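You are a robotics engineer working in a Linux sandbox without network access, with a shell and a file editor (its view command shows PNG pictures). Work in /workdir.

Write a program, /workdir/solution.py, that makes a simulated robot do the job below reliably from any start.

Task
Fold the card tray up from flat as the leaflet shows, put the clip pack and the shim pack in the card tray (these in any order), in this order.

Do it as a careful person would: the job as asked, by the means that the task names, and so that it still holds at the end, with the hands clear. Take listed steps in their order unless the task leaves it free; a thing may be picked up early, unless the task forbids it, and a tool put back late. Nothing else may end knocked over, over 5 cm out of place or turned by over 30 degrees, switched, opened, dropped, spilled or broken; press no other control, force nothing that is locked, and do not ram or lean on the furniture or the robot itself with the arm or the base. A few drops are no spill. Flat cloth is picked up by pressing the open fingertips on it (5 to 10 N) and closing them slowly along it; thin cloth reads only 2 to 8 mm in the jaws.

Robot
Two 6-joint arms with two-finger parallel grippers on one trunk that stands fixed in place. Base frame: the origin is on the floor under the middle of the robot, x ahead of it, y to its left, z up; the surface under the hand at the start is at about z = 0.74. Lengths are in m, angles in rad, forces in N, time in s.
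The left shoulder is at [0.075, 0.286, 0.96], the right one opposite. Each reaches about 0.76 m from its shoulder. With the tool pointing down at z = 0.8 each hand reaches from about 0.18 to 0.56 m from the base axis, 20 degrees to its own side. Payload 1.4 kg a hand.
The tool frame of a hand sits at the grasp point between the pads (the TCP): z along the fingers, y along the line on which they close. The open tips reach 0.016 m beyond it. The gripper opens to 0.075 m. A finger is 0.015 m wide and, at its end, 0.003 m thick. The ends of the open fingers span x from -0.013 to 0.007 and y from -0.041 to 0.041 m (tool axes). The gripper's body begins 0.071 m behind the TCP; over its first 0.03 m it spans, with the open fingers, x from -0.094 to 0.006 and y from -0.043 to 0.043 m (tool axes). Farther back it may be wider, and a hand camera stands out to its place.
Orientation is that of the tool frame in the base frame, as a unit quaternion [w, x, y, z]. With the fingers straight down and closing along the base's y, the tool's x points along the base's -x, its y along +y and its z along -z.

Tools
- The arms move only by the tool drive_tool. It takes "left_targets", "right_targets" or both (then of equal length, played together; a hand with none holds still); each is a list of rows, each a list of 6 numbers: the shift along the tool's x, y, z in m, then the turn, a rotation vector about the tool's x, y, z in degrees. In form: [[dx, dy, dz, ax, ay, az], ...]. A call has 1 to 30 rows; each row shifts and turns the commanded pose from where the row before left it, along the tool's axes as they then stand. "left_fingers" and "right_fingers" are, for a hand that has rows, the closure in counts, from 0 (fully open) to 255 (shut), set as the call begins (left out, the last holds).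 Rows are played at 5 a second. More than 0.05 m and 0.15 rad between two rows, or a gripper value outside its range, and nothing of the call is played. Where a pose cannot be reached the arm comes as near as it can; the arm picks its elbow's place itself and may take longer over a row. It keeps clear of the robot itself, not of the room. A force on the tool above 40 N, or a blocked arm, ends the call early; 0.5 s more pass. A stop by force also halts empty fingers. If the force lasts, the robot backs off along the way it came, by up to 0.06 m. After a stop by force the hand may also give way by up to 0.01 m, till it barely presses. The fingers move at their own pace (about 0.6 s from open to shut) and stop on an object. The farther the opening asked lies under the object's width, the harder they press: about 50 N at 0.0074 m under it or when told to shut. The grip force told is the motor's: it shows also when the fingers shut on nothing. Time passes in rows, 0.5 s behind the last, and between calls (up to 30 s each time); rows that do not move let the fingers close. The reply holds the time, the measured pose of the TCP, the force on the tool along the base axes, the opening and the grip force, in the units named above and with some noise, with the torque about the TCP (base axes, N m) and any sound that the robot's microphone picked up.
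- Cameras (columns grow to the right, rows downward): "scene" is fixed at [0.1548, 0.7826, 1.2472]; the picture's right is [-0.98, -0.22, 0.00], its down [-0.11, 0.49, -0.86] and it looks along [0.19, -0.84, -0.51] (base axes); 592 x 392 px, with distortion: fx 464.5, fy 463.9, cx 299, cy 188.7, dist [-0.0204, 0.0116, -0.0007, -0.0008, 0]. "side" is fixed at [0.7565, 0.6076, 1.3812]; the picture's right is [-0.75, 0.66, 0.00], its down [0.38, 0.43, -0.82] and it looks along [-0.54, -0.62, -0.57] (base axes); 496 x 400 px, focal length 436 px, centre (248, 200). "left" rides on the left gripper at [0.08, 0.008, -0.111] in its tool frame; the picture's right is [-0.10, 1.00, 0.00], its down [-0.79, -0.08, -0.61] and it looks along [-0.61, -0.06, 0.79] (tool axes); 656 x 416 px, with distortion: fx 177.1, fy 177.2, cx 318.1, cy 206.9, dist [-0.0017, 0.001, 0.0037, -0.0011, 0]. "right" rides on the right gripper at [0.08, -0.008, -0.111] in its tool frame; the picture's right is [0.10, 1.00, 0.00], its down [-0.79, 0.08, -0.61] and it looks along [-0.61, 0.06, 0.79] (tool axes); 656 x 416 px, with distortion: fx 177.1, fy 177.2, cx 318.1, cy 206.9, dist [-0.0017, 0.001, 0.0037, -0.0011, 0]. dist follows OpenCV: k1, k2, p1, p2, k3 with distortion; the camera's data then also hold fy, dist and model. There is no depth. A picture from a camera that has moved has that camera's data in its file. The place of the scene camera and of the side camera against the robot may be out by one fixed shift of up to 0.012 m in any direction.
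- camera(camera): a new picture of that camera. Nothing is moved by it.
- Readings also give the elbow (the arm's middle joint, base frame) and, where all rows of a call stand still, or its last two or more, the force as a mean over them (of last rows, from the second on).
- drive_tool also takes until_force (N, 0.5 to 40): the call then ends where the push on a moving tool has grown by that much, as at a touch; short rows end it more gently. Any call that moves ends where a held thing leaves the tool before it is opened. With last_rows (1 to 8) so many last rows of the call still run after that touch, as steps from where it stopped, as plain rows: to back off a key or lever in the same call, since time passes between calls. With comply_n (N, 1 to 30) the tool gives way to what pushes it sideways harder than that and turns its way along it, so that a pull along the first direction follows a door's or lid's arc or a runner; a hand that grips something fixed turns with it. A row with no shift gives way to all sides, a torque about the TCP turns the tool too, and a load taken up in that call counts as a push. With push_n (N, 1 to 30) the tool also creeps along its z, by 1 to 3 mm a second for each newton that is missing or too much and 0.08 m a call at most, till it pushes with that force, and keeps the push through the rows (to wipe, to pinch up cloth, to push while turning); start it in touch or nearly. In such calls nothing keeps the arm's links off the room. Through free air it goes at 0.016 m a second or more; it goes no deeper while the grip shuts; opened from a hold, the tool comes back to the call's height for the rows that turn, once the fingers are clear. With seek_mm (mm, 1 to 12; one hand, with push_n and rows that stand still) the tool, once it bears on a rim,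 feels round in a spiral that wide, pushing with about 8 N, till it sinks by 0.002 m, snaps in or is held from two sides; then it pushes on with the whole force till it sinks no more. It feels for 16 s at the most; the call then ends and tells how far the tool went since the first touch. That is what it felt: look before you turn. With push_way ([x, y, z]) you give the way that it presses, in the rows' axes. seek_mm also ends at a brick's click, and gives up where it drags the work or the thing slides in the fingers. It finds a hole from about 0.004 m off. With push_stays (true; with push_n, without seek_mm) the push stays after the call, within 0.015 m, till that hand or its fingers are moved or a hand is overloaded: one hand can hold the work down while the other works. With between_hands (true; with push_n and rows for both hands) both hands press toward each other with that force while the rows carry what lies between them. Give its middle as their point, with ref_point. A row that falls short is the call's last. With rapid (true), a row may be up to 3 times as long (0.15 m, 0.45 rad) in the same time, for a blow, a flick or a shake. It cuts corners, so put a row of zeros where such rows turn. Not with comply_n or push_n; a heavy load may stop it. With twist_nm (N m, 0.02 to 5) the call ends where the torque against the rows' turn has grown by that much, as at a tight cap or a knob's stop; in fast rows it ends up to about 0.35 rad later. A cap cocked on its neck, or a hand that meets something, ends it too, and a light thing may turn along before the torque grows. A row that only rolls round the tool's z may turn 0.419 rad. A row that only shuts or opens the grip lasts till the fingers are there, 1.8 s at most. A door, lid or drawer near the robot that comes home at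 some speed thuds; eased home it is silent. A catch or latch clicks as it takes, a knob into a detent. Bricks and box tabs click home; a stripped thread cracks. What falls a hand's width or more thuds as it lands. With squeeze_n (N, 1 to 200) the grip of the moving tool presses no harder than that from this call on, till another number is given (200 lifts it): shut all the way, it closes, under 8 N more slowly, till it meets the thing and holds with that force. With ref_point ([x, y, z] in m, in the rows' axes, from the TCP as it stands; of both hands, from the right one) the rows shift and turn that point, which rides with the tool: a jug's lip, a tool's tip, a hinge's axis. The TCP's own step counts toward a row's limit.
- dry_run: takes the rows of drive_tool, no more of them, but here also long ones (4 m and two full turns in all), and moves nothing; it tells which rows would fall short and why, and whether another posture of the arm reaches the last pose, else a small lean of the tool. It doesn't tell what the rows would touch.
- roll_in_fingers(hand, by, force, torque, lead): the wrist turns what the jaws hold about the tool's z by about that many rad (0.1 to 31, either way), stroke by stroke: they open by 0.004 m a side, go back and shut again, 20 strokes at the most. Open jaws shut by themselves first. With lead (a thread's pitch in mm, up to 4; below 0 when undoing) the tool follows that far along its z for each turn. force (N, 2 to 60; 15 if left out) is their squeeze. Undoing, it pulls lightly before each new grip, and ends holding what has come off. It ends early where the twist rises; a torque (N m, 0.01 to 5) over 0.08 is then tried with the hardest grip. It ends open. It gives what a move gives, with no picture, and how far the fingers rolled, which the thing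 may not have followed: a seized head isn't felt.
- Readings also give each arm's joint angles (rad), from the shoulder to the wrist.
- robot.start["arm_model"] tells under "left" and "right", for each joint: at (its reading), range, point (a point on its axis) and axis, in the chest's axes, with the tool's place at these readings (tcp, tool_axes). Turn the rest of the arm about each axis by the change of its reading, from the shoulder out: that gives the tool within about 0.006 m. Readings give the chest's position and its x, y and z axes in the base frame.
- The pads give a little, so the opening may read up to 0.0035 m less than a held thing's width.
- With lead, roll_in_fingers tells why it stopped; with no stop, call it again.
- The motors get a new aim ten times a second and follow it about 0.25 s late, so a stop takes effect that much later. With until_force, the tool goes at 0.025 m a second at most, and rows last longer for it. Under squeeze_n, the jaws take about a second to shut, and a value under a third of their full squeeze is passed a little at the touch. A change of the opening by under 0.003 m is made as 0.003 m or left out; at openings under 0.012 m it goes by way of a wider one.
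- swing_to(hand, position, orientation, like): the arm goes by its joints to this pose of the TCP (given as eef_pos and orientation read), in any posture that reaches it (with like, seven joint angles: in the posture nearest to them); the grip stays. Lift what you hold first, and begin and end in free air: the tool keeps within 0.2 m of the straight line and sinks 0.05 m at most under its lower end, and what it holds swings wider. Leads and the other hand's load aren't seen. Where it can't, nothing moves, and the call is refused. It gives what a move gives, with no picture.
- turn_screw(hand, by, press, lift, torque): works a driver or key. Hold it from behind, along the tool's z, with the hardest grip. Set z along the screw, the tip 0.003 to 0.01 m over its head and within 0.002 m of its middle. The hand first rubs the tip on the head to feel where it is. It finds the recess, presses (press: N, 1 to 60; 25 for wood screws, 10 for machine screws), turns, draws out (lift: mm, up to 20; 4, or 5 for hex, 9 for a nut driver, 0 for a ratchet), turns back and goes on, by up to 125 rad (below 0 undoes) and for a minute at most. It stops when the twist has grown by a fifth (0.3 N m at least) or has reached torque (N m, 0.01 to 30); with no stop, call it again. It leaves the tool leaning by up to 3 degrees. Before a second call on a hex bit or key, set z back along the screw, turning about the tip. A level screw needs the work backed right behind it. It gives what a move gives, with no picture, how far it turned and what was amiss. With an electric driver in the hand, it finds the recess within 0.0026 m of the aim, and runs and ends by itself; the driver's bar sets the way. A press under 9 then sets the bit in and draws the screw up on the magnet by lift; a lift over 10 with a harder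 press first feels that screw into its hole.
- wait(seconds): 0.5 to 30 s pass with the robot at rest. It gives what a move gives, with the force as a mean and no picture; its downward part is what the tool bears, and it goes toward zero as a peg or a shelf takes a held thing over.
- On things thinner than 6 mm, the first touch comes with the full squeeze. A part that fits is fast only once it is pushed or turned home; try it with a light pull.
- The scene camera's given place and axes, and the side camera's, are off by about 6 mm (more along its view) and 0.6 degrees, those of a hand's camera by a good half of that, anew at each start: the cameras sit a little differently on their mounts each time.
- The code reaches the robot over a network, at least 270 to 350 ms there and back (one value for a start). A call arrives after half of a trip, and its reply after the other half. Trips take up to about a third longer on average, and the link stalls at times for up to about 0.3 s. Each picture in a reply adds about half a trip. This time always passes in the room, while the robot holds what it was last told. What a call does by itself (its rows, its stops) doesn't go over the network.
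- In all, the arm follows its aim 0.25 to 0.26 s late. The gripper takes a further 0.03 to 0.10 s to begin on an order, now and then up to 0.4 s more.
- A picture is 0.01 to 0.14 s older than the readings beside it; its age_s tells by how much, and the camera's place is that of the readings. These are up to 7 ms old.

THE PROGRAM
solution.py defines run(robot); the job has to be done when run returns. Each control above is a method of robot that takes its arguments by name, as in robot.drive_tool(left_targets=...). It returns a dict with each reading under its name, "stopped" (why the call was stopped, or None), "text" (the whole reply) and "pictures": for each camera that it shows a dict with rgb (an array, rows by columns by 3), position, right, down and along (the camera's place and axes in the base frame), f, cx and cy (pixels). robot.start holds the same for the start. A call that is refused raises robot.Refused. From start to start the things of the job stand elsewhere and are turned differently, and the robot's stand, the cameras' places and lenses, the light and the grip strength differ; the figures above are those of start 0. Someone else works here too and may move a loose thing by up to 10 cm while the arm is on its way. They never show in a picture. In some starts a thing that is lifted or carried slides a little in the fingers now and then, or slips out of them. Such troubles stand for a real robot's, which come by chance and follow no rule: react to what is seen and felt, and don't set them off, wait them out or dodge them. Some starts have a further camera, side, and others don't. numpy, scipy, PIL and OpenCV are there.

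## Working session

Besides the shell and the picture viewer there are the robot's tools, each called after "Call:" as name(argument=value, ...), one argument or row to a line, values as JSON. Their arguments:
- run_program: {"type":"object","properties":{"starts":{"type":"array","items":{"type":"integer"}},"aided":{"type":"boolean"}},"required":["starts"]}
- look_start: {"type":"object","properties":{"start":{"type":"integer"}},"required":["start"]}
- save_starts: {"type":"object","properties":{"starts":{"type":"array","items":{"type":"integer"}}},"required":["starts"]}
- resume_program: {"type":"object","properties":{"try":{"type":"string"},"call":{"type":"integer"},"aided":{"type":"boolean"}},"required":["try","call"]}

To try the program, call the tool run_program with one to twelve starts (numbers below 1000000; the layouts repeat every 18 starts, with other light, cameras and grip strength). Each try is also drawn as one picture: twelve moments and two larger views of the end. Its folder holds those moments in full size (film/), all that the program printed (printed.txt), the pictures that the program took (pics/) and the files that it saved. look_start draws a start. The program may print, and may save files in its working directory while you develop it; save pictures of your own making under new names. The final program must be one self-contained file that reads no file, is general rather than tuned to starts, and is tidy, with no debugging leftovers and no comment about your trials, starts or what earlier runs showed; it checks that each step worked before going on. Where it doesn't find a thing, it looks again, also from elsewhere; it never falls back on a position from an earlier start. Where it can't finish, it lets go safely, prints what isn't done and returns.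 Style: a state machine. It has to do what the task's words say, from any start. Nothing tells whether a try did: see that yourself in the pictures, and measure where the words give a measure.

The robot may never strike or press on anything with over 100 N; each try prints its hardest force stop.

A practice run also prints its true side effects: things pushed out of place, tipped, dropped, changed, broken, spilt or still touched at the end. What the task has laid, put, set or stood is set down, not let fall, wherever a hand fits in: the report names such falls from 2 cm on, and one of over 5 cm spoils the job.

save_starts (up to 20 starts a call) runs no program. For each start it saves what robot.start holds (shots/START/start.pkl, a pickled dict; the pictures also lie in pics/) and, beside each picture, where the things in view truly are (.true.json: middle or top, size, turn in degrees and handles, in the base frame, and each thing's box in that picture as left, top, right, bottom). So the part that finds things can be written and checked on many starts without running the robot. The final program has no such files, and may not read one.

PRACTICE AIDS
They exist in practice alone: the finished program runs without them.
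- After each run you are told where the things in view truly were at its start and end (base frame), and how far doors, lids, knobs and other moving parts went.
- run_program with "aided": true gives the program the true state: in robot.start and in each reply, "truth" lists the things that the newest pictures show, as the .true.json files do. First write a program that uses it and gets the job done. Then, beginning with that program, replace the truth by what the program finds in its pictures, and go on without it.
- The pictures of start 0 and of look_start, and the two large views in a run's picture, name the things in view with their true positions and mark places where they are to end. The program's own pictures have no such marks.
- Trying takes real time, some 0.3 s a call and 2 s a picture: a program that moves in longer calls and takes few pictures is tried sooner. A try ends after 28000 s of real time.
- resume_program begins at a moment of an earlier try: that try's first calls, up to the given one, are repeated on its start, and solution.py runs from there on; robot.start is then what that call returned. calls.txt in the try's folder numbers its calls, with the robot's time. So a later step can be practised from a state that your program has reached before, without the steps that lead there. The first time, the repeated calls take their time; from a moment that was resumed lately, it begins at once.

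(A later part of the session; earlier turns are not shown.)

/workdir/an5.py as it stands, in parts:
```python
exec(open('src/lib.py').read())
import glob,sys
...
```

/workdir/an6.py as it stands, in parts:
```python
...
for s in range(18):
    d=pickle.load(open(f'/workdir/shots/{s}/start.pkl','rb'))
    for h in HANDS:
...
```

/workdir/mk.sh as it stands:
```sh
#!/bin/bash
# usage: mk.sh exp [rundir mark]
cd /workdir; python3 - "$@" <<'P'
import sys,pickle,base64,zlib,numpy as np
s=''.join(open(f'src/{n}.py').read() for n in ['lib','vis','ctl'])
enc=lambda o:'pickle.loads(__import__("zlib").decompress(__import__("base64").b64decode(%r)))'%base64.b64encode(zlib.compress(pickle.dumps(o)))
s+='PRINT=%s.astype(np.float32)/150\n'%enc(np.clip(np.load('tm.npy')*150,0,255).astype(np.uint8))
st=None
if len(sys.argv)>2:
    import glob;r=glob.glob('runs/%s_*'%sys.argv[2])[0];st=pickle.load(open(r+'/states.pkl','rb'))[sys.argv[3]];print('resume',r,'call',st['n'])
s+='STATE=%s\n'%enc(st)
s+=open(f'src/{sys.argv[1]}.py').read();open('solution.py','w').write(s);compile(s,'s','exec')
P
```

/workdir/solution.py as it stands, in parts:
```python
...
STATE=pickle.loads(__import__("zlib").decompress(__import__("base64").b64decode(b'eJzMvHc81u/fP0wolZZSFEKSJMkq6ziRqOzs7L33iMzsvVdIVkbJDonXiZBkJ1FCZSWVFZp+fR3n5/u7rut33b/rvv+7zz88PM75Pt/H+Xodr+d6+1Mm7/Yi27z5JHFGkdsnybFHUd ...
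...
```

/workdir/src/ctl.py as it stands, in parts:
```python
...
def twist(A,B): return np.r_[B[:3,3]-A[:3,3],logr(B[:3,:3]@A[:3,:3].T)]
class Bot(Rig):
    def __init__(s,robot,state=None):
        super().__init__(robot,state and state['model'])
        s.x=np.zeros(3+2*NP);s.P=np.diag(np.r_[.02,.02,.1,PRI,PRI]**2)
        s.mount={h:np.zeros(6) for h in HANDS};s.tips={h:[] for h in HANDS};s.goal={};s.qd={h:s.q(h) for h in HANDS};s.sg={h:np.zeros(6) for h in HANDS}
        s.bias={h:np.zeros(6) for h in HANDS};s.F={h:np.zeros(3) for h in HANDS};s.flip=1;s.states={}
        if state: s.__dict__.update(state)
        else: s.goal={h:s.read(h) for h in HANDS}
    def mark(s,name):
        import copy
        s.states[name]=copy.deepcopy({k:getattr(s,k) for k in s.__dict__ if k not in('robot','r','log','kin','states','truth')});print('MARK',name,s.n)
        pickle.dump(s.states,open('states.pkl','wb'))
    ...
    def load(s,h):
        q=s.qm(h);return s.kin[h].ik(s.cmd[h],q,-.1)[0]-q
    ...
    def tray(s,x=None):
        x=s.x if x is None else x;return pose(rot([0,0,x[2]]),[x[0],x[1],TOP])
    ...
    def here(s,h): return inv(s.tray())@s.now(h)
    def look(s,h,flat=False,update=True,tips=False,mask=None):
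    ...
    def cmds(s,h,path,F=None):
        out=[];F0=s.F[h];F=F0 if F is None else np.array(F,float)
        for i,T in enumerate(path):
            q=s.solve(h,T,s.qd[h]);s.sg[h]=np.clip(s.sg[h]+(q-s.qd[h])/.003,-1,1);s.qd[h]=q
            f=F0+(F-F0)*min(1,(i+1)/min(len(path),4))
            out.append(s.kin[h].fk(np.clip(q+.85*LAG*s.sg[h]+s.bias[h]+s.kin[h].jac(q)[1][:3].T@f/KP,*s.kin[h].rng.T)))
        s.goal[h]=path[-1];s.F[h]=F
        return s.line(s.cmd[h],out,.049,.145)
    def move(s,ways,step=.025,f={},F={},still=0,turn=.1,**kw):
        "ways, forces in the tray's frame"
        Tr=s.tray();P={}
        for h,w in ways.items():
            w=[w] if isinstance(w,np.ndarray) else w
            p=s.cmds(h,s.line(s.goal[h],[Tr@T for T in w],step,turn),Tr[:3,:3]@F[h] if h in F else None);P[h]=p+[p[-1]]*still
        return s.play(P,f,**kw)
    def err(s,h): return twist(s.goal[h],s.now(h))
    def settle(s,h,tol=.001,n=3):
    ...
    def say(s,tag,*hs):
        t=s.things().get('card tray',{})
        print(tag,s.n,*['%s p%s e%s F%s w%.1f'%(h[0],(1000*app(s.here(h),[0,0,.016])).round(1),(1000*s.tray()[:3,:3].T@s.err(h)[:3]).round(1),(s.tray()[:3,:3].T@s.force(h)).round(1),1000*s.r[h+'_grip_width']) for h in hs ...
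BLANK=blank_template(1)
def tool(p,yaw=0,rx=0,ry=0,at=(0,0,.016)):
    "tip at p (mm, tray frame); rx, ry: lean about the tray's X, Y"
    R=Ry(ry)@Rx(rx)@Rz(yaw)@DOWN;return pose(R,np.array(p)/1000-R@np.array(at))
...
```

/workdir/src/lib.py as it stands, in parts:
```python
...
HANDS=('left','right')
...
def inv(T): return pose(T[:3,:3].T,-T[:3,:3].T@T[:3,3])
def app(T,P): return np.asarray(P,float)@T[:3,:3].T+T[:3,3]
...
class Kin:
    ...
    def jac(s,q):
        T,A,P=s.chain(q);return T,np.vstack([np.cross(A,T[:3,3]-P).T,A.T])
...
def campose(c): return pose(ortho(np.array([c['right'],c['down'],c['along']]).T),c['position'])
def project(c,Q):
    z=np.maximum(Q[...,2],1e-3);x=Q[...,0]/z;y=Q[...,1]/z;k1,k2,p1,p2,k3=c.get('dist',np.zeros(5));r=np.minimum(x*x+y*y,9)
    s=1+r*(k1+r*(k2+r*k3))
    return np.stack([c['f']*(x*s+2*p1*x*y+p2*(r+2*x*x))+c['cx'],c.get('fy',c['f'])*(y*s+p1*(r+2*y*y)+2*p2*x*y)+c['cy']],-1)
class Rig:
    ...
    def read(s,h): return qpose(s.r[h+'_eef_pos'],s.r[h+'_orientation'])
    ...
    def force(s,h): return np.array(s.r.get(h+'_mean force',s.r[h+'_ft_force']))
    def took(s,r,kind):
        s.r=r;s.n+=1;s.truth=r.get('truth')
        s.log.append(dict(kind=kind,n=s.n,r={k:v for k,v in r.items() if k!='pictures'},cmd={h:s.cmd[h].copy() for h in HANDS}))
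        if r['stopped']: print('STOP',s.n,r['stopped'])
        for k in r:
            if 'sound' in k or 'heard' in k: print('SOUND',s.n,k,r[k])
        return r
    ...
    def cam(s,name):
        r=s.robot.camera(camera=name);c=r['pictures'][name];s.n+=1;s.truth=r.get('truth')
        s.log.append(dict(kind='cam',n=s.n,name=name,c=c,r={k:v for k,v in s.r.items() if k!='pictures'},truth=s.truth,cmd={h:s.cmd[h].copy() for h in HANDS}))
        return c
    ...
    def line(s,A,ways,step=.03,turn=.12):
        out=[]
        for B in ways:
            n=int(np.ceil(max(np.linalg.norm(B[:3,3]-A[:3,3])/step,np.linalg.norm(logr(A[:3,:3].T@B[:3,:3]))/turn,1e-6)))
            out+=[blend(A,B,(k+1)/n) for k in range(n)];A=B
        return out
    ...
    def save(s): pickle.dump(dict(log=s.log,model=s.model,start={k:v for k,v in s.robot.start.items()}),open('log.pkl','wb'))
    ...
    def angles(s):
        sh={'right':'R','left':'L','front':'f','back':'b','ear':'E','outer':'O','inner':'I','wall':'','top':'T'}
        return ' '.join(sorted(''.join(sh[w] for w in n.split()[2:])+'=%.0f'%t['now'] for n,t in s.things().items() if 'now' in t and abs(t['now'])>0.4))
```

```bash
cd /workdir; python3 - <<'E'
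s=open('src/ctl.py').read()
s=s.replace("s.F={h:np.zeros(3) for h in HANDS}","s.F={h:np.zeros(6) for h in HANDS}")
s=s.replace("out=[];F0=s.F[h];F=F0 if F is None else np.array(F,float)","out=[];F0=np.r_[s.F[h],0,0,0][:6];F=F0 if F is None else np.array(F,float)")
s=s.replace("s.kin[h].jac(q)[1][:3].T@f/KP","s.kin[h].jac(q)[1].T@f/KP")
s=s.replace("""            p=s.cmds(h,s.line(s.goal[h],[Tr@T for T in w],step,turn),Tr[:3,:3]@F[h] if h in F else None);P[h]=p+[p[-1]]*still""",
"""            W=None
            if h in F:
                W=Tr[:3,:3]@np.array(F[h],float);W=np.r_[W,np.cross(Tr[:3,:3]@w[-1][:3,:3]@np.array(at),W)]
            p=s.cmds(h,s.line(s.goal[h],[Tr@T for T in w],step,turn),W);P[h]=p+[p[-1]]*still""")
s=s.replace("still=0,turn=.1,**kw","still=0,turn=.1,at=(0,0,.016),**kw")
s=s.replace("""'%s p%s e%s F%s w%.1f'%(h[0],(1000*app(s.here(h),[0,0,.016])).round(1),(1000*s.tray()[:3,:3].T@s.err(h)[:3]).round(1),(s.tray()[:3,:3].T@s.force(h)).round(1),1000*s.r[h+'_grip_width']) for h in hs],'|',s.angles(),t.get('centre'),t.get('yaw'),t.get('tilt'))""",
"""'%s p%s e%s r%s F%s w%.1f/%.0f'%(h[0],L1(1000*app(s.here(h),[0,0,.016])),L1(1000*s.tray()[:3,:3].T@s.err(h)[:3]),L1(57.3*s.tray()[:3,:3].T@s.err(h)[3:]),L1(s.tray()[:3,:3].T@s.force(h)),1000*s.r[h+'_grip_width'],s.r[h+'_gripper_force']) for h in hs],'|',s.angles(),*([(*np.round(np.array(t['centre'])*1000).astype(int).tolist(),int(t['yaw']),t['tilt'])] if t else []))""")
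s=s.replace("class Bot","def L1(v): return '('+' '.join('%.1f'%x for x in v)+')'\nclass Bot")
open('src/ctl.py','w').write(s)
E
cat > src/e2.py <<'E'
def run(robot):
    g=Bot(robot,STATE)
    try:
        at=(0,.0375,.016)
        L=lambda z,ry:tool((-56,70,z),-90,0,ry,at)
        g.move({'left':tool((-140,80,25),-90,0,-10)},F={'left':(0,0,0)},step=.01,f={'left':0})
        g.move({'left':L(12,-3)},step=.01);g.settle('left');g.look('left',tips=True);g.say('l','left')
        g.move({'left':L(-1,-3)},step=.004,still=1);g.say('l','left')
        g.move({'left':L(-1,-3)},F={'left':(0,0,-14)},at=at,still=2);g.say('l','left');g.look('left',update=False)
        g.move({'left':L(-1,-3)},f={'left':255},squeeze_n=7,still=2);g.say('pinch','left');g.look('left',update=False)
        g.mark('edge')
        for a in(-1,1,3,6,9,12,15,20,25,30):
            w=g.r['left_grip_width'];at=(0,w/2,.016)
            g.move({'left':tool((-57,70,-1),-90,0,a,at)},F={'left':(0,0,-14)},at=at,turn=.02,still=2);g.say('lift%d'%a,'left')
        g.look('left',update=False);g.cam('side')
        g.move({'left':inv(g.tray())@g.goal['left']},f={'left':0},still=2);g.say('open','left')
        g.took(robot.wait(seconds=5),'wait');g.say('off','left')
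    finally: g.save()
E
./mk.sh e2 004 down
```

```text
resume runs/004_start6 call 36
```

Call:
resume_program(
  try="runs/004_start6",
  call=36,
  aided=true,
)

```text
start 6: the program ran to its end; ended at 114 s after 25 calls; force stops 0; side effects: ct tray is still touched; ct tray front is still touched; picture: runs/007_start6/film.png
truly, at the start (base frame, m): card tray middle [0.438, -0.08, 0.741], turned -90.0 degrees; clip pack middle [0.43, 0.351, 0.753], turned -19.0 degrees; card tray inside top [0.442, -0.08, 0.743], turned -90.0 degrees; shim pack middle [0.593, -0.368, 0.751], turned -32.0 degrees; card tray right front ear middle [0.34, -0.214, 0.741], turned to 0.0 degrees (shut 90.0, open 0.0); card tray front wall middle [0.34, -0.079, 0.741], turned to 0.0 degrees (shut 90.0, open 0.0); card tray right outer wall middle [0.437, -0.22, 0.741], turned to 0.0 degrees (shut 90.0, open 0.0); card tray right wall top middle [0.437, -0.255, 0.741], turned to 0.0 degrees (shut 90.0, open 0.0); card tray right inner wall middle [0.437, -0.289, 0.741], turned to 0.0 degrees (shut 90.0, open 0.0); card tray left front ear middle [0.342, 0.056, 0.741], turned to 0.0 degrees (shut 90.0, open 0.0); card tray right back ear middle [0.534, -0.215, 0.741], turned to 0.0 degrees (shut 90.0, open 0.0); card tray back wall middle [0.536, -0.08, 0.741], turned to 0.0 degrees (shut 90.0, open 0.0); card tray left outer wall middle [0.439, 0.06, 0.741], turned to 0.0 degrees (shut 90.0, open 0.0); card tray left wall top middle [0.439, 0.095, 0.741], turned to 0.0 degrees (shut 90.0, open 0.0); card tray left inner wall middle [0.439, 0.129, 0.741], turned to 0.0 degrees (shut 90.0, open 0.0); card tray left back ear middle [0.535, 0.054, 0.741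], turned to 0.0 degrees (shut 90.0, open 0.0)
truly, at the end (base frame, m): card tray middle [0.434, -0.079, 0.741], turned -89.0 degrees; clip pack middle [0.43, 0.351, 0.753], turned -19.0 degrees; card tray inside top [0.438, -0.079, 0.743], turned -89.0 degrees; shim pack middle [0.593, -0.368, 0.751], turned -32.0 degrees; card tray left front ear middle [0.334, 0.054, 0.742], turned to 0.0 degrees (shut 90.0, open 0.0); card tray front wall middle [0.336, -0.081, 0.742], turned to 0.4 degrees (shut 90.0, open 0.0); card tray back wall middle [0.532, -0.077, 0.742], turned to 0.0 degrees (shut 90.0, open 0.0); card tray right outer wall middle [0.437, -0.219, 0.742], turned to 0.1 degrees (shut 90.0, open 0.0); card tray right back ear middle [0.533, -0.212, 0.742], turned to 0.0 degrees (shut 90.0, open 0.0); card tray left outer wall middle [0.431, 0.061, 0.742], turned to 0.0 degrees (shut 90.0, open 0.0); card tray right wall top middle [0.437, -0.254, 0.742], turned to -0.0 degrees (shut 90.0, open 0.0); card tray left wall top middle [0.43, 0.096, 0.742], turned to -0.0 degrees (shut 90.0, open 0.0); card tray right front ear middle [0.34, -0.216, 0.742], turned to 0.0 degrees (shut 90.0, open 0.0); card tray right inner wall middle [0.438, -0.288, 0.742], turned to -0.0 degrees (shut 90.0, open 0.0); card tray left inner wall middle [0.429, 0.13, 0.742], turned to -0.0 degrees (shut 90.0, open 0.0); card tray left back ear middle [0.528, 0.058, 0.742], turned to 0.0 degrees (shut 90.0, open 0.0)
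truly, parts that move: card tray right front ear turns from 90 (shut) to 0 (open) degrees: 0 at the start, 0 to 0 on the way, 0 at the end; card tray front wall turns from 90 (shut) to 0 (open) degrees: 0 at the start, 0 to 15.2 on the way, 0.4 at the end; card tray right outer wall turns from 90 (shut) to 0 (open) degrees: 0 at the start, 0 to 0.1 on the way, 0.1 at the end; card tray right wall top turns from 90 (shut) to 0 (open) degrees: 0 at the start, 0 to 0 on the way, -0 at the end; card tray right inner wall turns from 90 (shut) to 0 (open) degrees: 0 at the start, 0 to 0 on the way, -0 at the end; card tray left front ear turns from 90 (shut) to 0 (open) degrees: 0 at the start, 0 to 0 on the way, 0 at the end; card tray right back ear turns from 90 (shut) to 0 (open) degrees: 0 at the start, 0 to 0 on the way, 0 at the end; card tray back wall turns from 90 (shut) to 0 (open) degrees: 0 at the start, 0 to 0 on the way, 0 at the end
94.6 69.5 -4.3) e(-1.0 -0.4 -1.3) r(-0.7 0.6 -0.1) F(3.6 -1.6 17.1) w74.6/0 |  (438, -80, 741, -90, 0)
look left 45 cc 0.73 tip moves [ 2.1 -1.2  1.8] [-0.3  0.7  0.5]
pinch 46 l p(-96.5 69.3 -4.5) e(-2.8 -0.4 -1.6) r(-0.9 1.0 -0.1) F(2.3 -2.5 18.2) w67.2/8 |  (437, -80, 741, -90, 0)
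look left 47 cc 0.71 tip moves [ 2.8 -0.7  2.4] [-0.2  0.5  0.8]
MARK edge 47
lift-1 48 l p(-96.7 68.8 -4.0) e(-6.0 -1.4 -2.4) r(0.6 0.5 -0.7) F(-3.7 2.2 14.6) w67.0/8 | f=1 (437, -80, 741, -90, 0)
lift1 49 l p(-96.6 68.8 -2.9) e(-6.1 -1.4 -2.5) r(0.6 0.2 -0.6) F(-4.5 2.8 14.3) w67.0/7 | f=3 (437, -80, 741, -90, 0)
lift3 50 l p(-96.7 68.9 -1.7) e(-6.2 -1.3 -2.5) r(0.8 0.3 -0.7) F(-4.6 2.6 14.1) w67.0/7 | f=6 (437, -80, 741, -90, 0)
lift6 51 l p(-96.4 69.1 0.4) e(-6.1 -1.1 -2.1) r(0.8 0.3 -0.7) F(-4.9 2.9 14.2) w66.9/6 | f=9 (437, -80, 741, -90, 0)
lift9 52 l p(-96.3 69.3 1.8) e(-6.2 -0.9 -2.5) r(0.6 0.0 -0.6) F(-6.0 2.9 13.7) w66.7/5 | f=12 (437, -80, 741, -90, 0)
lift12 53 l p(-95.8 69.2 3.9) e(-6.1 -1.1 -2.0) r(0.9 0.3 -0.6) F(-6.1 3.3 13.7) w66.6/4 | f=15 (437, -80, 741, -90, 0)
lift15 54 l p(-91.4 69.5 2.5) e(-2.4 -0.5 -5.0) r(-0.3 -0.8 -1.0) F(-3.9 2.8 13.8) w49.0/0 | f=1 (437, -80, 741, -90, 0)
lift20 55 l p(-86.6 70.3 1.0) e(-8.4 0.3 -5.9) r(-0.2 -6.6 -1.3) F(0.5 0.4 10.1) w27.2/0 | f=1 (436, -80, 741, -90, 0)
UNREACH left 0.0403 [ 0.77  1.45  0.33  1.51  1.33 -0.91]
UNREACH left 0.0767 [ 0.77  1.45  0.34  1.51  1.33 -0.91]
UNREACH left 0.0198 [ 0.76  1.59  0.06  1.51  1.32 -0.92]
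UNREACH left 0.0349 [ 0.75  1.59  0.06  1.51  1.31 -0.93]
UNREACH left 0.0446 [ 0.75  1.59  0.06  1.51  1.3  -0.94]
lift25 56 l p(-80.7 69.8 -2.4) e(-14.7 -0.3 -6.0) r(-0.6 -12.7 -2.2) F(-0.7 3.2 10.5) w0.0/45 | f=1 (434, -79, 741, -89, 0)
UNREACH left 0.0513 [ 0.74  1.6   0.06  1.51  1.29 -0.95]
UNREACH left 0.0564 [ 0.74  1.6   0.06  1.51  1.29 -0.96]
UNREACH left 0.0605 [ 0.73  1.6   0.06  1.51  1.28 -0.97]
UNREACH left 0.0641 [ 0.72  1.61  0.06  1.51  1.27 -0.98]
UNREACH left 0.0672 [ 0.72  1.61  0.06  1.51  1.26 -0.99]
lift30 57 l p(-79.8 70.2 -2.8) e(-27.5 0.1 -0.0) r(-0.6 -17.9 -2.0) F(2.5 -0.6 12.4) w0.0/45 | f=1 (434, -79, 741, -89, 0)
look left 58 cc 0.82 tip moves [11.  -2.4  1.5] [0.  1.2 1.6]
UNREACH left 0.0672 [ 0.72  1.61  0.06  1.51  1.26 -0.99]
open 60 l p(-112.9 70.4 9.6) e(-58.5 0.5 11.8) r(-0.6 -10.4 -0.6) F(0.9 -3.9 16.8) w74.1/0 |  (434, -79, 741, -89, 0)
off 61 l p(-112.7 70.5 9.5) e(-58.4 0.5 11.7) r(-0.5 -10.6 -0.4) F(1.0 -4.8 17.3) w74.1/0 |  (434, -79, 741, -89, 0)
```

```bash
cd /workdir; tail -2 runs/007_start6/calls.txt; cat > src/e2.py <<'E'
def run(robot):
    g=Bot(robot,STATE)
    try:
        at=(0,.0335,.016)
        for a in(3,9):
            g.move({'left':tool((-61,70,-1),-90,0,a,at)},F={'left':(0,0,-14)},at=at,turn=.02,f={'left':255},squeeze_n=7);g.say('lift%d'%a,'left')
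        g.move({'left':inv(g.tray())@g.goal['left']},f={'left':0},still=2);g.say('open','left')
        g.move({'left':tool((-61,70,40),-90,0,0,(0,.0375,.016))},F={'left':(0,0,0)},step=.01);g.say('up','left')
        g.cam('left');g.mark('gap')
        g.took(robot.wait(seconds=5),'wait');g.say('off','left')
        L=lambda x,z,ry=-30:tool((x,80,z),-90,0,ry)
        g.move({'left':[L(-145,40),L(-145,8)]},f={'left':255},squeeze_n=200);g.say('l','left')
        g.move({'left':L(-140,-2)},step=.004);g.say('l','left');g.cam('left')
        for x,z in[(-125,-2),(-115,0),(-110,10),(-100,20)]:
            g.move({'left':L(x,z)},step=.004,still=1);g.say('l','left');print((g.load('left')*1000).round())
        g.cam('left')
        g.move({'left':L(-140,20)},step=.01,still=1);g.say('back','left')
    finally: g.save()
E
./mk.sh e2 007 edge
```

```text
60 108.1 s drive_tool
61 114.0 s wait
resume runs/007_start6 call 47
```

Call:
resume_program(
  try="runs/007_start6",
  call=47,
  aided=true,
)

```text
start 6: the program ran to its end; ended at 116 s after 15 calls; force stops 0; side effects: ct tray is still touched; picture: runs/008_start6/film.png
truly, at the start (base frame, m): card tray middle [0.438, -0.08, 0.741], turned -90.0 degrees; clip pack middle [0.43, 0.351, 0.753], turned -19.0 degrees; card tray inside top [0.442, -0.08, 0.743], turned -90.0 degrees; shim pack middle [0.593, -0.368, 0.751], turned -32.0 degrees; card tray right front ear middle [0.34, -0.214, 0.741], turned to 0.0 degrees (shut 90.0, open 0.0); card tray front wall middle [0.34, -0.079, 0.741], turned to 0.0 degrees (shut 90.0, open 0.0); card tray right outer wall middle [0.437, -0.22, 0.741], turned to 0.0 degrees (shut 90.0, open 0.0); card tray right wall top middle [0.437, -0.255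, 0.741], turned to 0.0 degrees (shut 90.0, open 0.0); card tray right inner wall middle [0.437, -0.289, 0.741], turned to 0.0 degrees (shut 90.0, open 0.0); card tray left front ear middle [0.342, 0.056, 0.741], turned to 0.0 degrees (shut 90.0, open 0.0); card tray right back ear middle [0.534, -0.215, 0.741], turned to 0.0 degrees (shut 90.0, open 0.0); card tray back wall middle [0.536, -0.08, 0.741], turned to 0.0 degrees (shut 90.0, open 0.0); card tray left outer wall middle [0.439, 0.06, 0.741], turned to 0.0 degrees (shut 90.0, open 0.0); card tray left wall top middle [0.439, 0.095, 0.741], turned to 0.0 degrees (shut 90.0, open 0.0); card tray left inner wall middle [0.439, 0.129, 0.741], turned to 0.0 degrees (shut 90.0, open 0.0); card tray left back ear middle [0.535, 0.054, 0.741], turned to 0.0 degrees (shut 90.0, open 0.0)
truly, at the end (base frame, m): card tray middle [0.437, -0.08, 0.741], turned -90.0 degrees; clip pack middle [0.43, 0.351, 0.753], turned -19.0 degrees; card tray inside top [0.441, -0.08, 0.743], turned -90.0 degrees; shim pack middle [0.593, -0.368, 0.751], turned -32.0 degrees; card tray left front ear middle [0.341, 0.055, 0.742], turned to 0.0 degrees (shut 90.0, open 0.0); card tray right outer wall middle [0.437, -0.22, 0.742], turned to 0.0 degrees (shut 90.0, open 0.0); card tray back wall middle [0.536, -0.08, 0.742], turned to 0.0 degrees (shut 90.0, open 0.0); card tray right back ear middle [0.534, -0.215, 0.742], turned to 0.0 degrees (shut 90.0, open 0.0); card tray front wall middle [0.339, -0.079, 0.741], turned to -0.0 degrees (shut 90.0, open 0.0); card tray right wall top middle [0.437, -0.255, 0.742], turned to -0.0 degrees (shut 90.0, open 0.0); card tray right front ear middle [0.34, -0.214, 0.742], turned to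 0.0 degrees (shut 90.0, open 0.0); card tray right inner wall middle [0.437, -0.289, 0.742], turned to -0.0 degrees (shut 90.0, open 0.0); card tray left outer wall middle [0.438, 0.06, 0.742], turned to 0.0 degrees (shut 90.0, open 0.0); card tray left wall top middle [0.438, 0.095, 0.742], turned to -0.0 degrees (shut 90.0, open 0.0); card tray left inner wall middle [0.438, 0.13, 0.742], turned to -0.0 degrees (shut 90.0, open 0.0); card tray left back ear middle [0.535, 0.055, 0.742], turned to 0.0 degrees (shut 90.0, open 0.0)
truly, parts that move: card tray right front ear turns from 90 (shut) to 0 (open) degrees: 0 at the start, 0 to 0 on the way, 0 at the end; card tray front wall turns from 90 (shut) to 0 (open) degrees: 0 at the start, 0 to 10.9 on the way, -0 at the end; card tray right outer wall turns from 90 (shut) to 0 (open) degrees: 0 at the start, 0 to 0 on the way, 0 at the end; card tray right wall top turns from 90 (shut) to 0 (open) degrees: 0 at the start, 0 to 0 on the way, -0 at the end; card tray right inner wall turns from 90 (shut) to 0 (open) degrees: 0 at the start, 0 to 0 on the way, -0 at the end; card tray left front ear turns from 90 (shut) to 0 (open) degrees: 0 at the start, 0 to 0 on the way, 0 at the end; card tray right back ear turns from 90 (shut) to 0 (open) degrees: 0 at the start, 0 to 0 on the way, 0 at the end; card tray back wall turns from 90 (shut) to 0 (open) degrees: 0 at the start, 0 to 0 on the way, 0 at the end
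lift3 48 l p(-97.0 68.9 -1.9) e(-2.7 -1.2 -2.6) r(0.4 -0.6 -0.7) F(-3.3 2.6 14.7) w67.0/7 | f=4 (437, -80, 741, -90, 0)
lift9 49 l p(-96.7 69.1 1.4) e(-2.8 -1.0 -2.8) r(0.5 -0.7 -0.7) F(-4.7 3.1 13.5) w66.9/6 | f=11 (437, -80, 741, -90, 0)
open 50 l p(-100.1 68.8 2.7) e(-5.8 -1.3 -1.6) r(0.2 0.6 -0.7) F(-4.9 3.0 14.2) w74.6/0 |  (437, -80, 741, -90, 0)
up 51 l p(-96.3 69.2 41.6) e(2.2 -0.6 1.6) r(-0.6 -0.1 0.4) F(2.7 -3.5 0.8) w74.9/0 |  (437, -80, 741, -90, 0)
MARK gap 52
off 53 l p(-96.1 69.7 41.6) e(2.3 -0.2 1.6) r(-0.4 -0.4 0.4) F(3.2 -3.0 -0.6) w74.9/0 |  (437, -80, 741, -90, 0)
l 54 l p(-147.4 87.4 4.1) e(-2.2 7.2 -3.8) r(0.6 0.9 0.6) F(0.6 -0.1 1.8) w0.0/42 |  (437, -80, 741, -90, 0)
l 55 l p(-143.1 78.5 -2.2) e(-3.0 -1.4 -0.2) r(-0.1 0.2 -0.7) F(-0.8 3.1 1.8) w0.0/42 |  (437, -80, 741, -90, 0)
l 57 l p(-127.9 78.9 -1.0) e(-2.9 -1.0 1.0) r(-0.2 -0.1 -0.7) F(-1.8 3.6 1.9) w0.0/42 |  (437, -80, 741, -90, 0)
[ -8.  27. -25.  -9. -11.  -9.]
l 58 l p(-125.7 79.6 -1.3) e(-10.4 -0.3 -1.1) r(0.6 1.4 -1.2) F(-6.4 4.5 3.4) w0.0/42 |  (437, -80, 741, -90, 0)
[-18.  25. -21. -22.   5. -16.]
l 59 l p(-115.2 79.3 6.7) e(-4.8 -0.6 -3.1) r(0.4 1.3 -1.0) F(-0.1 -1.4 -3.8) w0.0/42 |  (437, -80, 741, -90, 0)
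[ -6. -21. -13.  10.   8.  -3.]
l 60 l p(-105.7 81.6 15.0) e(-5.4 1.5 -4.8) r(0.8 1.1 -0.9) F(-0.6 0.5 -3.0) w0.0/42 |  (437, -80, 741, -90, 0)
[ -7. -25. -18.  13.   1.  -6.]
back 62 l p(-140.6 85.8 16.7) e(-0.4 5.6 -3.2) r(0.7 0.8 0.5) F(2.2 -4.8 -3.1) w0.0/42 |  (437, -80, 741, -90, 0)
```

```bash
cd /workdir; cat > src/e2.py <<'E'
def arc(th,r=55,t=3.5):
    c,s=np.cos(np.radians(th)),np.sin(np.radians(th));return -66.5-r*c-t*s,-1.5+r*s-t*c
def run(robot):
    g=Bot(robot,STATE)
    try:
        at=(0,.0335,.016)
        R=lambda x,z,ry=-50:tool((x,-75,z),75,0,ry)
        g.move({'right':tool((30,-60,40),30)},F={'right':(0,0,0)},step=.01)
        g.move({'right':[R(-145,40),R(-145,5)]});g.settle('right');g.say('r','right')
        g.move({'left':tool((-61,70,-1),-90,0,10,at)},F={'left':(0,0,-14)},at=at,turn=.02,f={'left':255},squeeze_n=7);g.say('lift','left')
        g.move({'right':[R(-140,0),R(-116,0)]},step=.005);g.say('r','right')
        g.move({'left':inv(g.tray())@g.goal['left']},f={'left':0},still=2);g.say('open','left')
        g.move({'left':tool((-61,70,30),-90,0,0,(0,.0375,.016))},F={'left':(0,0,0)},step=.01);g.say('up','left')
        g.move({'left':[tool((-61,70,50),-90,0,0,(0,.0375,.016)),tool((30,60,50),-70,0,-10),tool((30,60,5),-70,0,-10)]},f={'left':255},squeeze_n=200)
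        g.move({'left':tool((30,60,-1),-70,0,-10)},F={'left':(0,0,-12)},step=.005);g.say('hold','left')
        g.cam('right');g.mark('under')
        for a in(20,30,20,10,45,60,45,30,20,75,90,75,60,45,30,90,105,120,105,90,75,60,45):
            g.move({'right':R(*arc(a))},step=.005,still=1);g.say('a%d'%a,'right');print('     ',(g.load('right')*1000).round())
        g.cam('left')
        g.took(robot.wait(seconds=10),'wait');g.say('off','right')
    finally: g.save()
E
./mk.sh e2 007 edge
```

```text
resume runs/007_start6 call 47
```

Call:
resume_program(
  try="runs/007_start6",
  call=47,
  aided=true,
)

```text
start 6: the program ran to its end; ended at 163 s after 37 calls; force stops 0; side effects: ct tray front is still touched; picture: runs/009_start6/film.png
truly, at the start (base frame, m): card tray middle [0.438, -0.08, 0.741], turned -90.0 degrees; clip pack middle [0.43, 0.351, 0.753], turned -19.0 degrees; card tray inside top [0.442, -0.08, 0.743], turned -90.0 degrees; shim pack middle [0.593, -0.368, 0.751], turned -32.0 degrees; card tray right front ear middle [0.34, -0.214, 0.741], turned to 0.0 degrees (shut 90.0, open 0.0); card tray front wall middle [0.34, -0.079, 0.741], turned to 0.0 degrees (shut 90.0, open 0.0); card tray right outer wall middle [0.437, -0.22, 0.741], turned to 0.0 degrees (shut 90.0, open 0.0); card tray right wall top middle [0.437, -0.255, 0.741], turned to 0.0 degrees (shut 90.0, open 0.0); card tray right inner wall middle [0.437, -0.289, 0.741], turned to 0.0 degrees (shut 90.0, open 0.0); card tray left front ear middle [0.342, 0.056, 0.741], turned to 0.0 degrees (shut 90.0, open 0.0); card tray right back ear middle [0.534, -0.215, 0.741], turned to 0.0 degrees (shut 90.0, open 0.0); card tray back wall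 middle [0.536, -0.08, 0.741], turned to 0.0 degrees (shut 90.0, open 0.0); card tray left outer wall middle [0.439, 0.06, 0.741], turned to 0.0 degrees (shut 90.0, open 0.0); card tray left wall top middle [0.439, 0.095, 0.741], turned to 0.0 degrees (shut 90.0, open 0.0); card tray left inner wall middle [0.439, 0.129, 0.741], turned to 0.0 degrees (shut 90.0, open 0.0); card tray left back ear middle [0.535, 0.054, 0.741], turned to 0.0 degrees (shut 90.0, open 0.0)
truly, at the end (base frame, m): card tray middle [0.49, -0.087, 0.742], turned -98.0 degrees; clip pack middle [0.43, 0.351, 0.753], turned -19.0 degrees; card tray inside top [0.494, -0.088, 0.743], turned -98.0 degrees; shim pack middle [0.593, -0.368, 0.751], turned -32.0 degrees; card tray left front ear middle [0.414, 0.06, 0.742], turned to 0.9 degrees (shut 90.0, open 0.0); card tray front wall middle [0.393, -0.073, 0.741], turned to -0.0 degrees (shut 90.0, open 0.0); card tray right front ear middle [0.375, -0.207, 0.742], turned to 0.3 degrees (shut 90.0, open 0.0); card tray left outer wall middle [0.51, 0.051, 0.742], turned to 0.0 degrees (shut 90.0, open 0.0); card tray left wall top middle [0.515, 0.086, 0.742], turned to -0.0 degrees (shut 90.0, open 0.0); card tray right outer wall middle [0.47, -0.226, 0.742], turned to 0.0 degrees (shut 90.0, open 0.0); card tray left inner wall middle [0.52, 0.12, 0.742], turned to -0.0 degrees (shut 90.0, open 0.0); card tray right wall top middle [0.465, -0.26, 0.742], turned to 0.0 degrees (shut 90.0, open 0.0); card tray right inner wall middle [0.46, -0.294, 0.742], turned to -0.0 degrees (shut 90.0, open 0.0); card tray left back ear middle [0.605, 0.032, 0.742], turned to 0.0 degrees (shut 90.0, open 0.0); card tray back wall middle [0.587, -0.101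, 0.742], turned to -0.0 degrees (shut 90.0, open 0.0); card tray right back ear middle [0.566, -0.234, 0.742], turned to 0.0 degrees (shut 90.0, open 0.0)
truly, parts that move: card tray right front ear turns from 90 (shut) to 0 (open) degrees: 0 at the start, 0 to 0.3 on the way, 0.3 at the end; card tray front wall turns from 90 (shut) to 0 (open) degrees: 0 at the start, 0 to 0.7 on the way, -0 at the end; card tray right outer wall turns from 90 (shut) to 0 (open) degrees: 0 at the start, 0 to 0 on the way, 0 at the end; card tray right wall top turns from 90 (shut) to 0 (open) degrees: 0 at the start, 0 to 0 on the way, 0 at the end; card tray right inner wall turns from 90 (shut) to 0 (open) degrees: 0 at the start, 0 to 0 on the way, -0 at the end; card tray left front ear turns from 90 (shut) to 0 (open) degrees: 0 at the start, 0 to 0.9 on the way, 0.9 at the end; card tray right back ear turns from 90 (shut) to 0 (open) degrees: 0 at the start, 0 to 0 on the way, 0 at the end; card tray back wall turns from 90 (shut) to 0 (open) degrees: 0 at the start, 0 to 0 on the way, -0 at the end
102.6 -164.0 42.7) e(-11.7 -89.6 -3.2) r(37.5 28.3 -50.1) F(-3.0 -0.2 1.1) w0.0/40 | LfE=1 (490, -87, 742, -98, 0)
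      [ 605.  139.  208. -693.  557. -683.]
a90 70 r p(-101.9 -165.6 29.3) e(-24.7 -91.4 -19.3) r(36.9 30.2 -49.6) F(-2.9 -0.9 1.7) w0.0/41 | LfE=1 (490, -87, 742, -98, 0)
      [ 581.  127.  181. -662.  556. -692.]
a75 71 r p(-100.8 -160.1 40.6) e(-9.8 -85.9 -5.3) r(37.9 28.8 -49.8) F(3.6 -0.5 -1.3) w0.0/41 | LfE=1 (490, -87, 742, -98, 0)
      [ 609.  124.  242. -706.  590. -666.]
a60 72 r p(-116.1 -141.6 39.1) e(-11.9 -67.6 -0.4) r(37.2 30.2 -49.0) F(3.0 1.0 -2.5) w0.0/41 | LfE=1 (490, -87, 742, -98, 0)
      [ 574.  192.  252. -746.  604. -680.]
a45 73 r p(-125.6 -128.1 39.0) e(-10.5 -54.1 8.9) r(37.3 30.5 -49.2) F(2.6 0.2 -2.0) w0.0/41 | LfE=1 (490, -87, 742, -98, 0)
      [ 553.  240.  266. -791.  612. -702.]
a30 74 r p(-132.4 -115.8 38.0) e(-9.3 -41.8 19.9) r(37.2 30.7 -49.1) F(3.2 1.1 -0.2) w0.0/41 | LfE=1 (490, -87, 742, -98, 0)
      [ 529.  300.  278. -847.  613. -722.]
a90 75 r p(-93.5 -173.7 36.2) e(-16.7 -99.3 -12.6) r(37.8 28.2 -50.4) F(-2.7 -0.4 1.6) w0.0/41 | LfE=1 (490, -87, 742, -98, 0)
      [ 607.  107.  187. -659.  546. -688.]
a105 76 r p(-89.3 -174.1 21.5) e(-26.7 -99.7 -26.2) r(37.3 28.9 -50.1) F(-3.3 0.7 0.9) w0.0/40 | LfE=1 (490, -87, 742, -98, 0)
      [ 575.  107.  159. -649.  529. -708.]
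a120 77 r p(-81.3 -178.5 9.6) e(-32.3 -104.3 -33.5) r(37.8 28.8 -50.1) F(-3.4 -0.2 1.6) w0.0/41 | LfE=1 (490, -87, 742, -98, 0)
      [ 564.   92.  134. -619.  518. -719.]
a105 78 r p(-86.2 -177.7 24.2) e(-23.6 -103.4 -23.5) r(37.6 28.8 -49.9) F(2.9 -1.2 -2.9) w0.0/41 | LfE=1 (490, -87, 742, -98, 0)
      [ 600.   73.  191. -628.  559. -671.]
a90 79 r p(-96.1 -169.3 33.2) e(-19.1 -95.1 -15.5) r(37.6 29.2 -49.7) F(3.5 -0.6 -2.1) w0.0/41 | LfE=1 (490, -87, 742, -98, 0)
      [ 606.   97.  212. -658.  580. -664.]
a75 80 r p(-100.1 -160.4 40.6) e(-9.2 -86.2 -5.3) r(38.2 28.7 -49.9) F(3.1 -0.6 -1.9) w0.0/42 | LfE=1 (490, -87, 742, -98, 0)
      [ 612.  125.  240. -700.  592. -668.]
a60 81 r p(-115.1 -140.6 39.3) e(-10.8 -66.6 -0.2) r(37.4 30.4 -49.1) F(2.9 0.0 -1.7) w0.0/41 | LfE=1 (490, -87, 742, -98, 0)
      [ 575.  188.  259. -750.  608. -684.]
a45 82 r p(-124.1 -128.8 39.3) e(-8.9 -54.8 9.2) r(37.3 30.7 -49.1) F(3.1 0.2 -1.5) w0.0/41 | LfE=1 (490, -87, 742, -98, 0)
      [ 560.  237.  272. -795.  618. -695.]
off 84 r p(-125.7 -129.1 38.8) e(-10.5 -55.0 8.8) r(36.8 30.5 -49.3) F(3.0 0.3 -1.9) w0.0/41 | LfE=1 (490, -87, 742, -98, 0)
```

```bash
cd /workdir; head -20 runs/009_start6/printed.txt | cut -c1-250
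```

```text
r 52 r p(-136.2 -115.9 31.5) e(14.5 -40.4 30.8) r(27.3 23.8 -38.5) F(-1.7 -2.7 1.5) w0.0/40 |  (439, -80, 742, -90, 0)
lift 53 l p(-104.6 71.1 -4.7) e(-13.9 0.9 -9.3) r(0.7 -11.8 -1.4) F(-0.4 -1.1 17.9) w53.4/7 |  (439, -80, 742, -90, 0)
r 54 r p(-130.5 -101.9 21.7) e(-7.6 -27.9 26.5) r(37.4 29.6 -48.3) F(-6.3 -2.3 1.6) w0.0/40 | f=1 (439, -79, 742, -90, 0)
open 55 l p(-112.2 71.1 -3.0) e(-20.7 1.1 -7.6) r(-0.2 -9.0 -0.4) F(-3.3 -1.7 21.3) w74.6/0 |  (442, -79, 742, -90, 0)
up 56 l p(-112.4 71.7 -4.1) e(-13.6 1.7 -34.1) r(-0.0 1.1 -0.3) F(-3.1 -0.8 19.2) w74.6/0 |  (442, -79, 742, -90, 0)
UNREACH left 0.038 [ 0.75  1.61  0.06  1.45  1.68 -0.54]
STOP 57 stopped in row 10 (left hand): the arm was blocked (hand on something outside); the commanded pose is now the measured one
UNREACH left 0.0426 [ 0.75  1.62  0.06  1.45  1.68 -0.54]
UNREACH left 0.0474 [ 0.75  1.63  0.06  1.45  1.68 -0.54]
hold 58 l p(-58.1 73.9 -4.2) e(-83.5 12.7 -3.1) r(4.3 16.4 -0.5) F(5.6 -4.0 19.3) w0.0/38 | LfE=1 (490, -87, 742, -98, 0)
MARK under 59
a20 60 r p(-135.2 -112.6 35.7) e(-8.6 -38.4 26.6) r(37.2 29.9 -50.1) F(2.0 1.7 -2.6) w0.0/41 | LfE=1 (490, -87, 742, -98, 0)
      [ 517.  305.  276. -857.  598. -746.]
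a30 61 r p(-129.4 -127.3 36.3) e(-6.3 -52.9 18.2) r(36.6 29.7 -50.5) F(0.1 0.6 -2.1) w0.0/41 | LfE=1 (490, -87, 742, -98, 0)
      [ 550.  255.  253. -818.  576. -729.]
a20 62 r p(-137.3 -109.6 35.7) e(-10.6 -35.5 26.6) r(36.8 30.6 -49.1) F(1.6 -0.2 0.4) w0.0/40 | LfE=1 (490, -87, 742, -98, 0)
      [ 508.  344.  278. -888.  606. -736.]
a10 63 r p(-139.1 -100.9 33.9) e(-10.6 -27.0 34.1) r(37.4 30.7 -48.8) F(0.7 -0.8 1.6) w0.0/41 | LfE=1 (490, -87, 742, -98, 0)
      [ 488.  390.  276. -921.  609. -755.]
a45 64 r p(-117.7 -139.1 39.3) e(-2.8 -64.8 9.2) r(37.2 28.9 -50.1) F(-0.4 1.0 -4.2) w0.0/41 | LfE=1 (490, -87, 742, -98, 0)
```

```bash
cd /workdir; cat > txt.py <<'E'
import sys,glob,pickle
r=glob.glob('runs/%s_*'%sys.argv[1])[0];d=pickle.load(open(r+'/log.pkl','rb'))
std=('t','left_','right_','chest','truth','text')
for e in d['log']:
    if e['kind']=='cam': continue
    x={k:v for k,v in e['r'].items() if not(k=='t' or k.startswith(std[1:]) or 'joints allow' in k or v is None)}
    if x: print(e['n'],x)
E
python3 txt.py 009 | head; python3 txt.py 007 | head -5;python3 - <<'E'
import pickle
d=pickle.load(open('/workdir/runs/009_start6/log.pkl','rb'))
for e in d['log'][:7]: print(e['n'],e['r']['right_joint angles'],e['r']['right_eef_pos'],e['cmd']['right'][:3,3],e['r']['left_eef_pos'],e['cmd']['left'][:3,3])
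E
```

```text
49 {'right hand out of reach, approached as far as the arm can': 'row 3 (row 3: the arm would meet the other arm; short by 0.013 m and 0.07 rad)', 'the left forearm leant on something, up to 7 N': ''}
50 {'the left forearm leant on something, up to 11 N': ''}
51 {'right hand out of reach, approached as far as the arm can': 'row 8 (row 8: the arm would meet the other arm; short by 0.018 m and 0.017 rad)'}
52 {'right hand out of reach, approached as far as the arm can': 'row 1 (row 1: the arm would meet the other arm; short by 0.013 m and 0.14 rad)'}
53 {'left hand out of reach, approached as far as the arm can': 'row 1 (row 1: the arm would meet the other arm; short by 0.009 m and 0.035 rad)'}
54 {'right hand out of reach, approached as far as the arm can': 'row 3 (row 3: the arm would meet the other arm; short by 0.007 m and 0.122 rad)', 'the right forearm leant on something, up to 14 N': ''}
55 {'the right forearm leant on something, up to 10 N': ''}
56 {'left hand out of reach, approached as far as the arm can': 'row 1 (row 1: the arm would meet the other arm; short by 0.034 m and 0.122 rad)', 'the right forearm leant on something, up to 6 N': ''}
57 {'stopped': 'stopped in row 10 (left hand): the arm was blocked (hand on something outside); the commanded pose is now the measured one', 'the right forearm leant on something, up to 5 N': '', 'stops so far': 1, 'stopped in row 10 (left hand)': 'the arm was blocked (hand on something outside); the commanded pose is now the measured one'}
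58 {'stops so far': 1}
55 {'left hand out of reach, approached as far as the arm can': 'row 1 (row 1: the arm would meet the other arm; short by 0.004 m and 0.017 rad)'}
56 {'left hand out of reach, approached as far as the arm can': 'row 1 (row 1: the arm would meet the other arm; short by 0.025 m and 0.07 rad)', 'the left forearm leant on something, up to 6 N': ''}
57 {'left hand out of reach, approached as far as the arm can': 'row 2 (row 2: the arm would meet the other arm; short by 0.003 m and 0.0 rad)'}
48 [0.393, 1.023, 0.0, 1.026, 1.138, 1.573, -0.154] [0.4656, -0.1397, 0.7999] [ 0.4703487  -0.13819523  0.81397757] [0.3405, -0.0106, 0.7575] [0.31110254 0.00901005 0.71251136]
49 [0.471, 0.754, 0.0, 1.529, 0.789, 1.686, -0.216] [0.4285, -0.1443, 0.797] [ 0.27584932 -0.17237923  0.7532545 ] [0.3395, -0.01, 0.7577] [0.31110254 0.00901005 0.71251136]
50 [-0.632, -0.606, 0.0, 2.454, 0.555, 1.461, -1.194] [0.2677, -0.4795, 0.9764] [ 0.2061065  -0.51528637  0.96006547] [0.3366, -0.0101, 0.7577] [0.31110254 0.00901005 0.71251136]
51 [0.572, 0.166, 0.0, 2.553, 0.145, 1.812, 0.007] [0.2841, -0.2024, 0.7829] [ 0.22392607 -0.29315386  0.6804055 ] [0.3366, -0.0101, 0.7577] [0.31110254 0.00901005 0.71251136]
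52 [0.572, 0.168, 0.0, 2.552, 0.136, 1.812, 0.026] [0.2855, -0.2005, 0.7829] [ 0.1936649  -0.17200461  0.84129799] [0.3366, -0.0101, 0.7577] [0.31110254 0.00901005 0.71251136]
53 [0.572, 0.168, 0.0, 2.552, 0.136, 1.812, 0.026] [0.2856, -0.2005, 0.7829] [ 0.1936649  -0.17200461  0.84129799] [0.3366, -0.0101, 0.7577] [ 0.33267433 -0.00359975  0.72276518]
54 [0.483, 0.236, 0.0, 2.489, 0.152, 1.672, 0.185] [0.292, -0.1879, 0.774] [ 0.3048295  -0.16681254  0.74509096] [0.3369, -0.0103, 0.7581] [ 0.33267433 -0.00359975  0.72276518]
```

```bash
cd /workdir; cat > top.py <<'E'
exec(open('src/lib.py').read())
ims=[]
S=300
Y,X=np.meshgrid(np.linspace(.7,-.7,int(1.4*S)),np.linspace(1.0,0,S))
for s in range(18):
    d=pickle.load(open(f'shots/{s}/start.pkl','rb'));best=np.zeros(X.shape+(3,),np.uint8)
    for n in ['left','right','scene','side']:
        c=d['pictures'][n];Q=app(inv(campose(c)),np.stack([X,Y,0*X+.74],-1));m=project(c,Q).astype(np.float32)
        im=cv2.remap(c['rgb'],m[...,0],m[...,1],cv2.INTER_LINEAR);ok=(im.mean(2)>75)&(Q[...,2]>0)
        best[ok]=im[ok]
    im=best[:,:,::-1].copy()
    px=lambda x,y:(int((.7-y)*S),int((1-x)*S))
    for y in(.3,-.3): cv2.circle(im,px(.06,y),4,(0,0,255),-1);cv2.circle(im,px(.06,y),int(.53*S),(0,0,255),1)
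    cv2.line(im,px(0,0),px(1,0),(255,0,0),1)
    for x in np.arange(.1,1,.1): cv2.line(im,px(x,.01),px(x,-.01),(255,0,0),1)
    cv2.putText(im,str(s),(3,20),0,.7,(0,255,255),2);ims.append(im)
ims+=[im*0]*2
cv2.imwrite('v/a.png',np.vstack([np.hstack(ims[i*4:i*4+4]) for i in range(5)]))
E
python3 top.py
```

```text
(no output)
```

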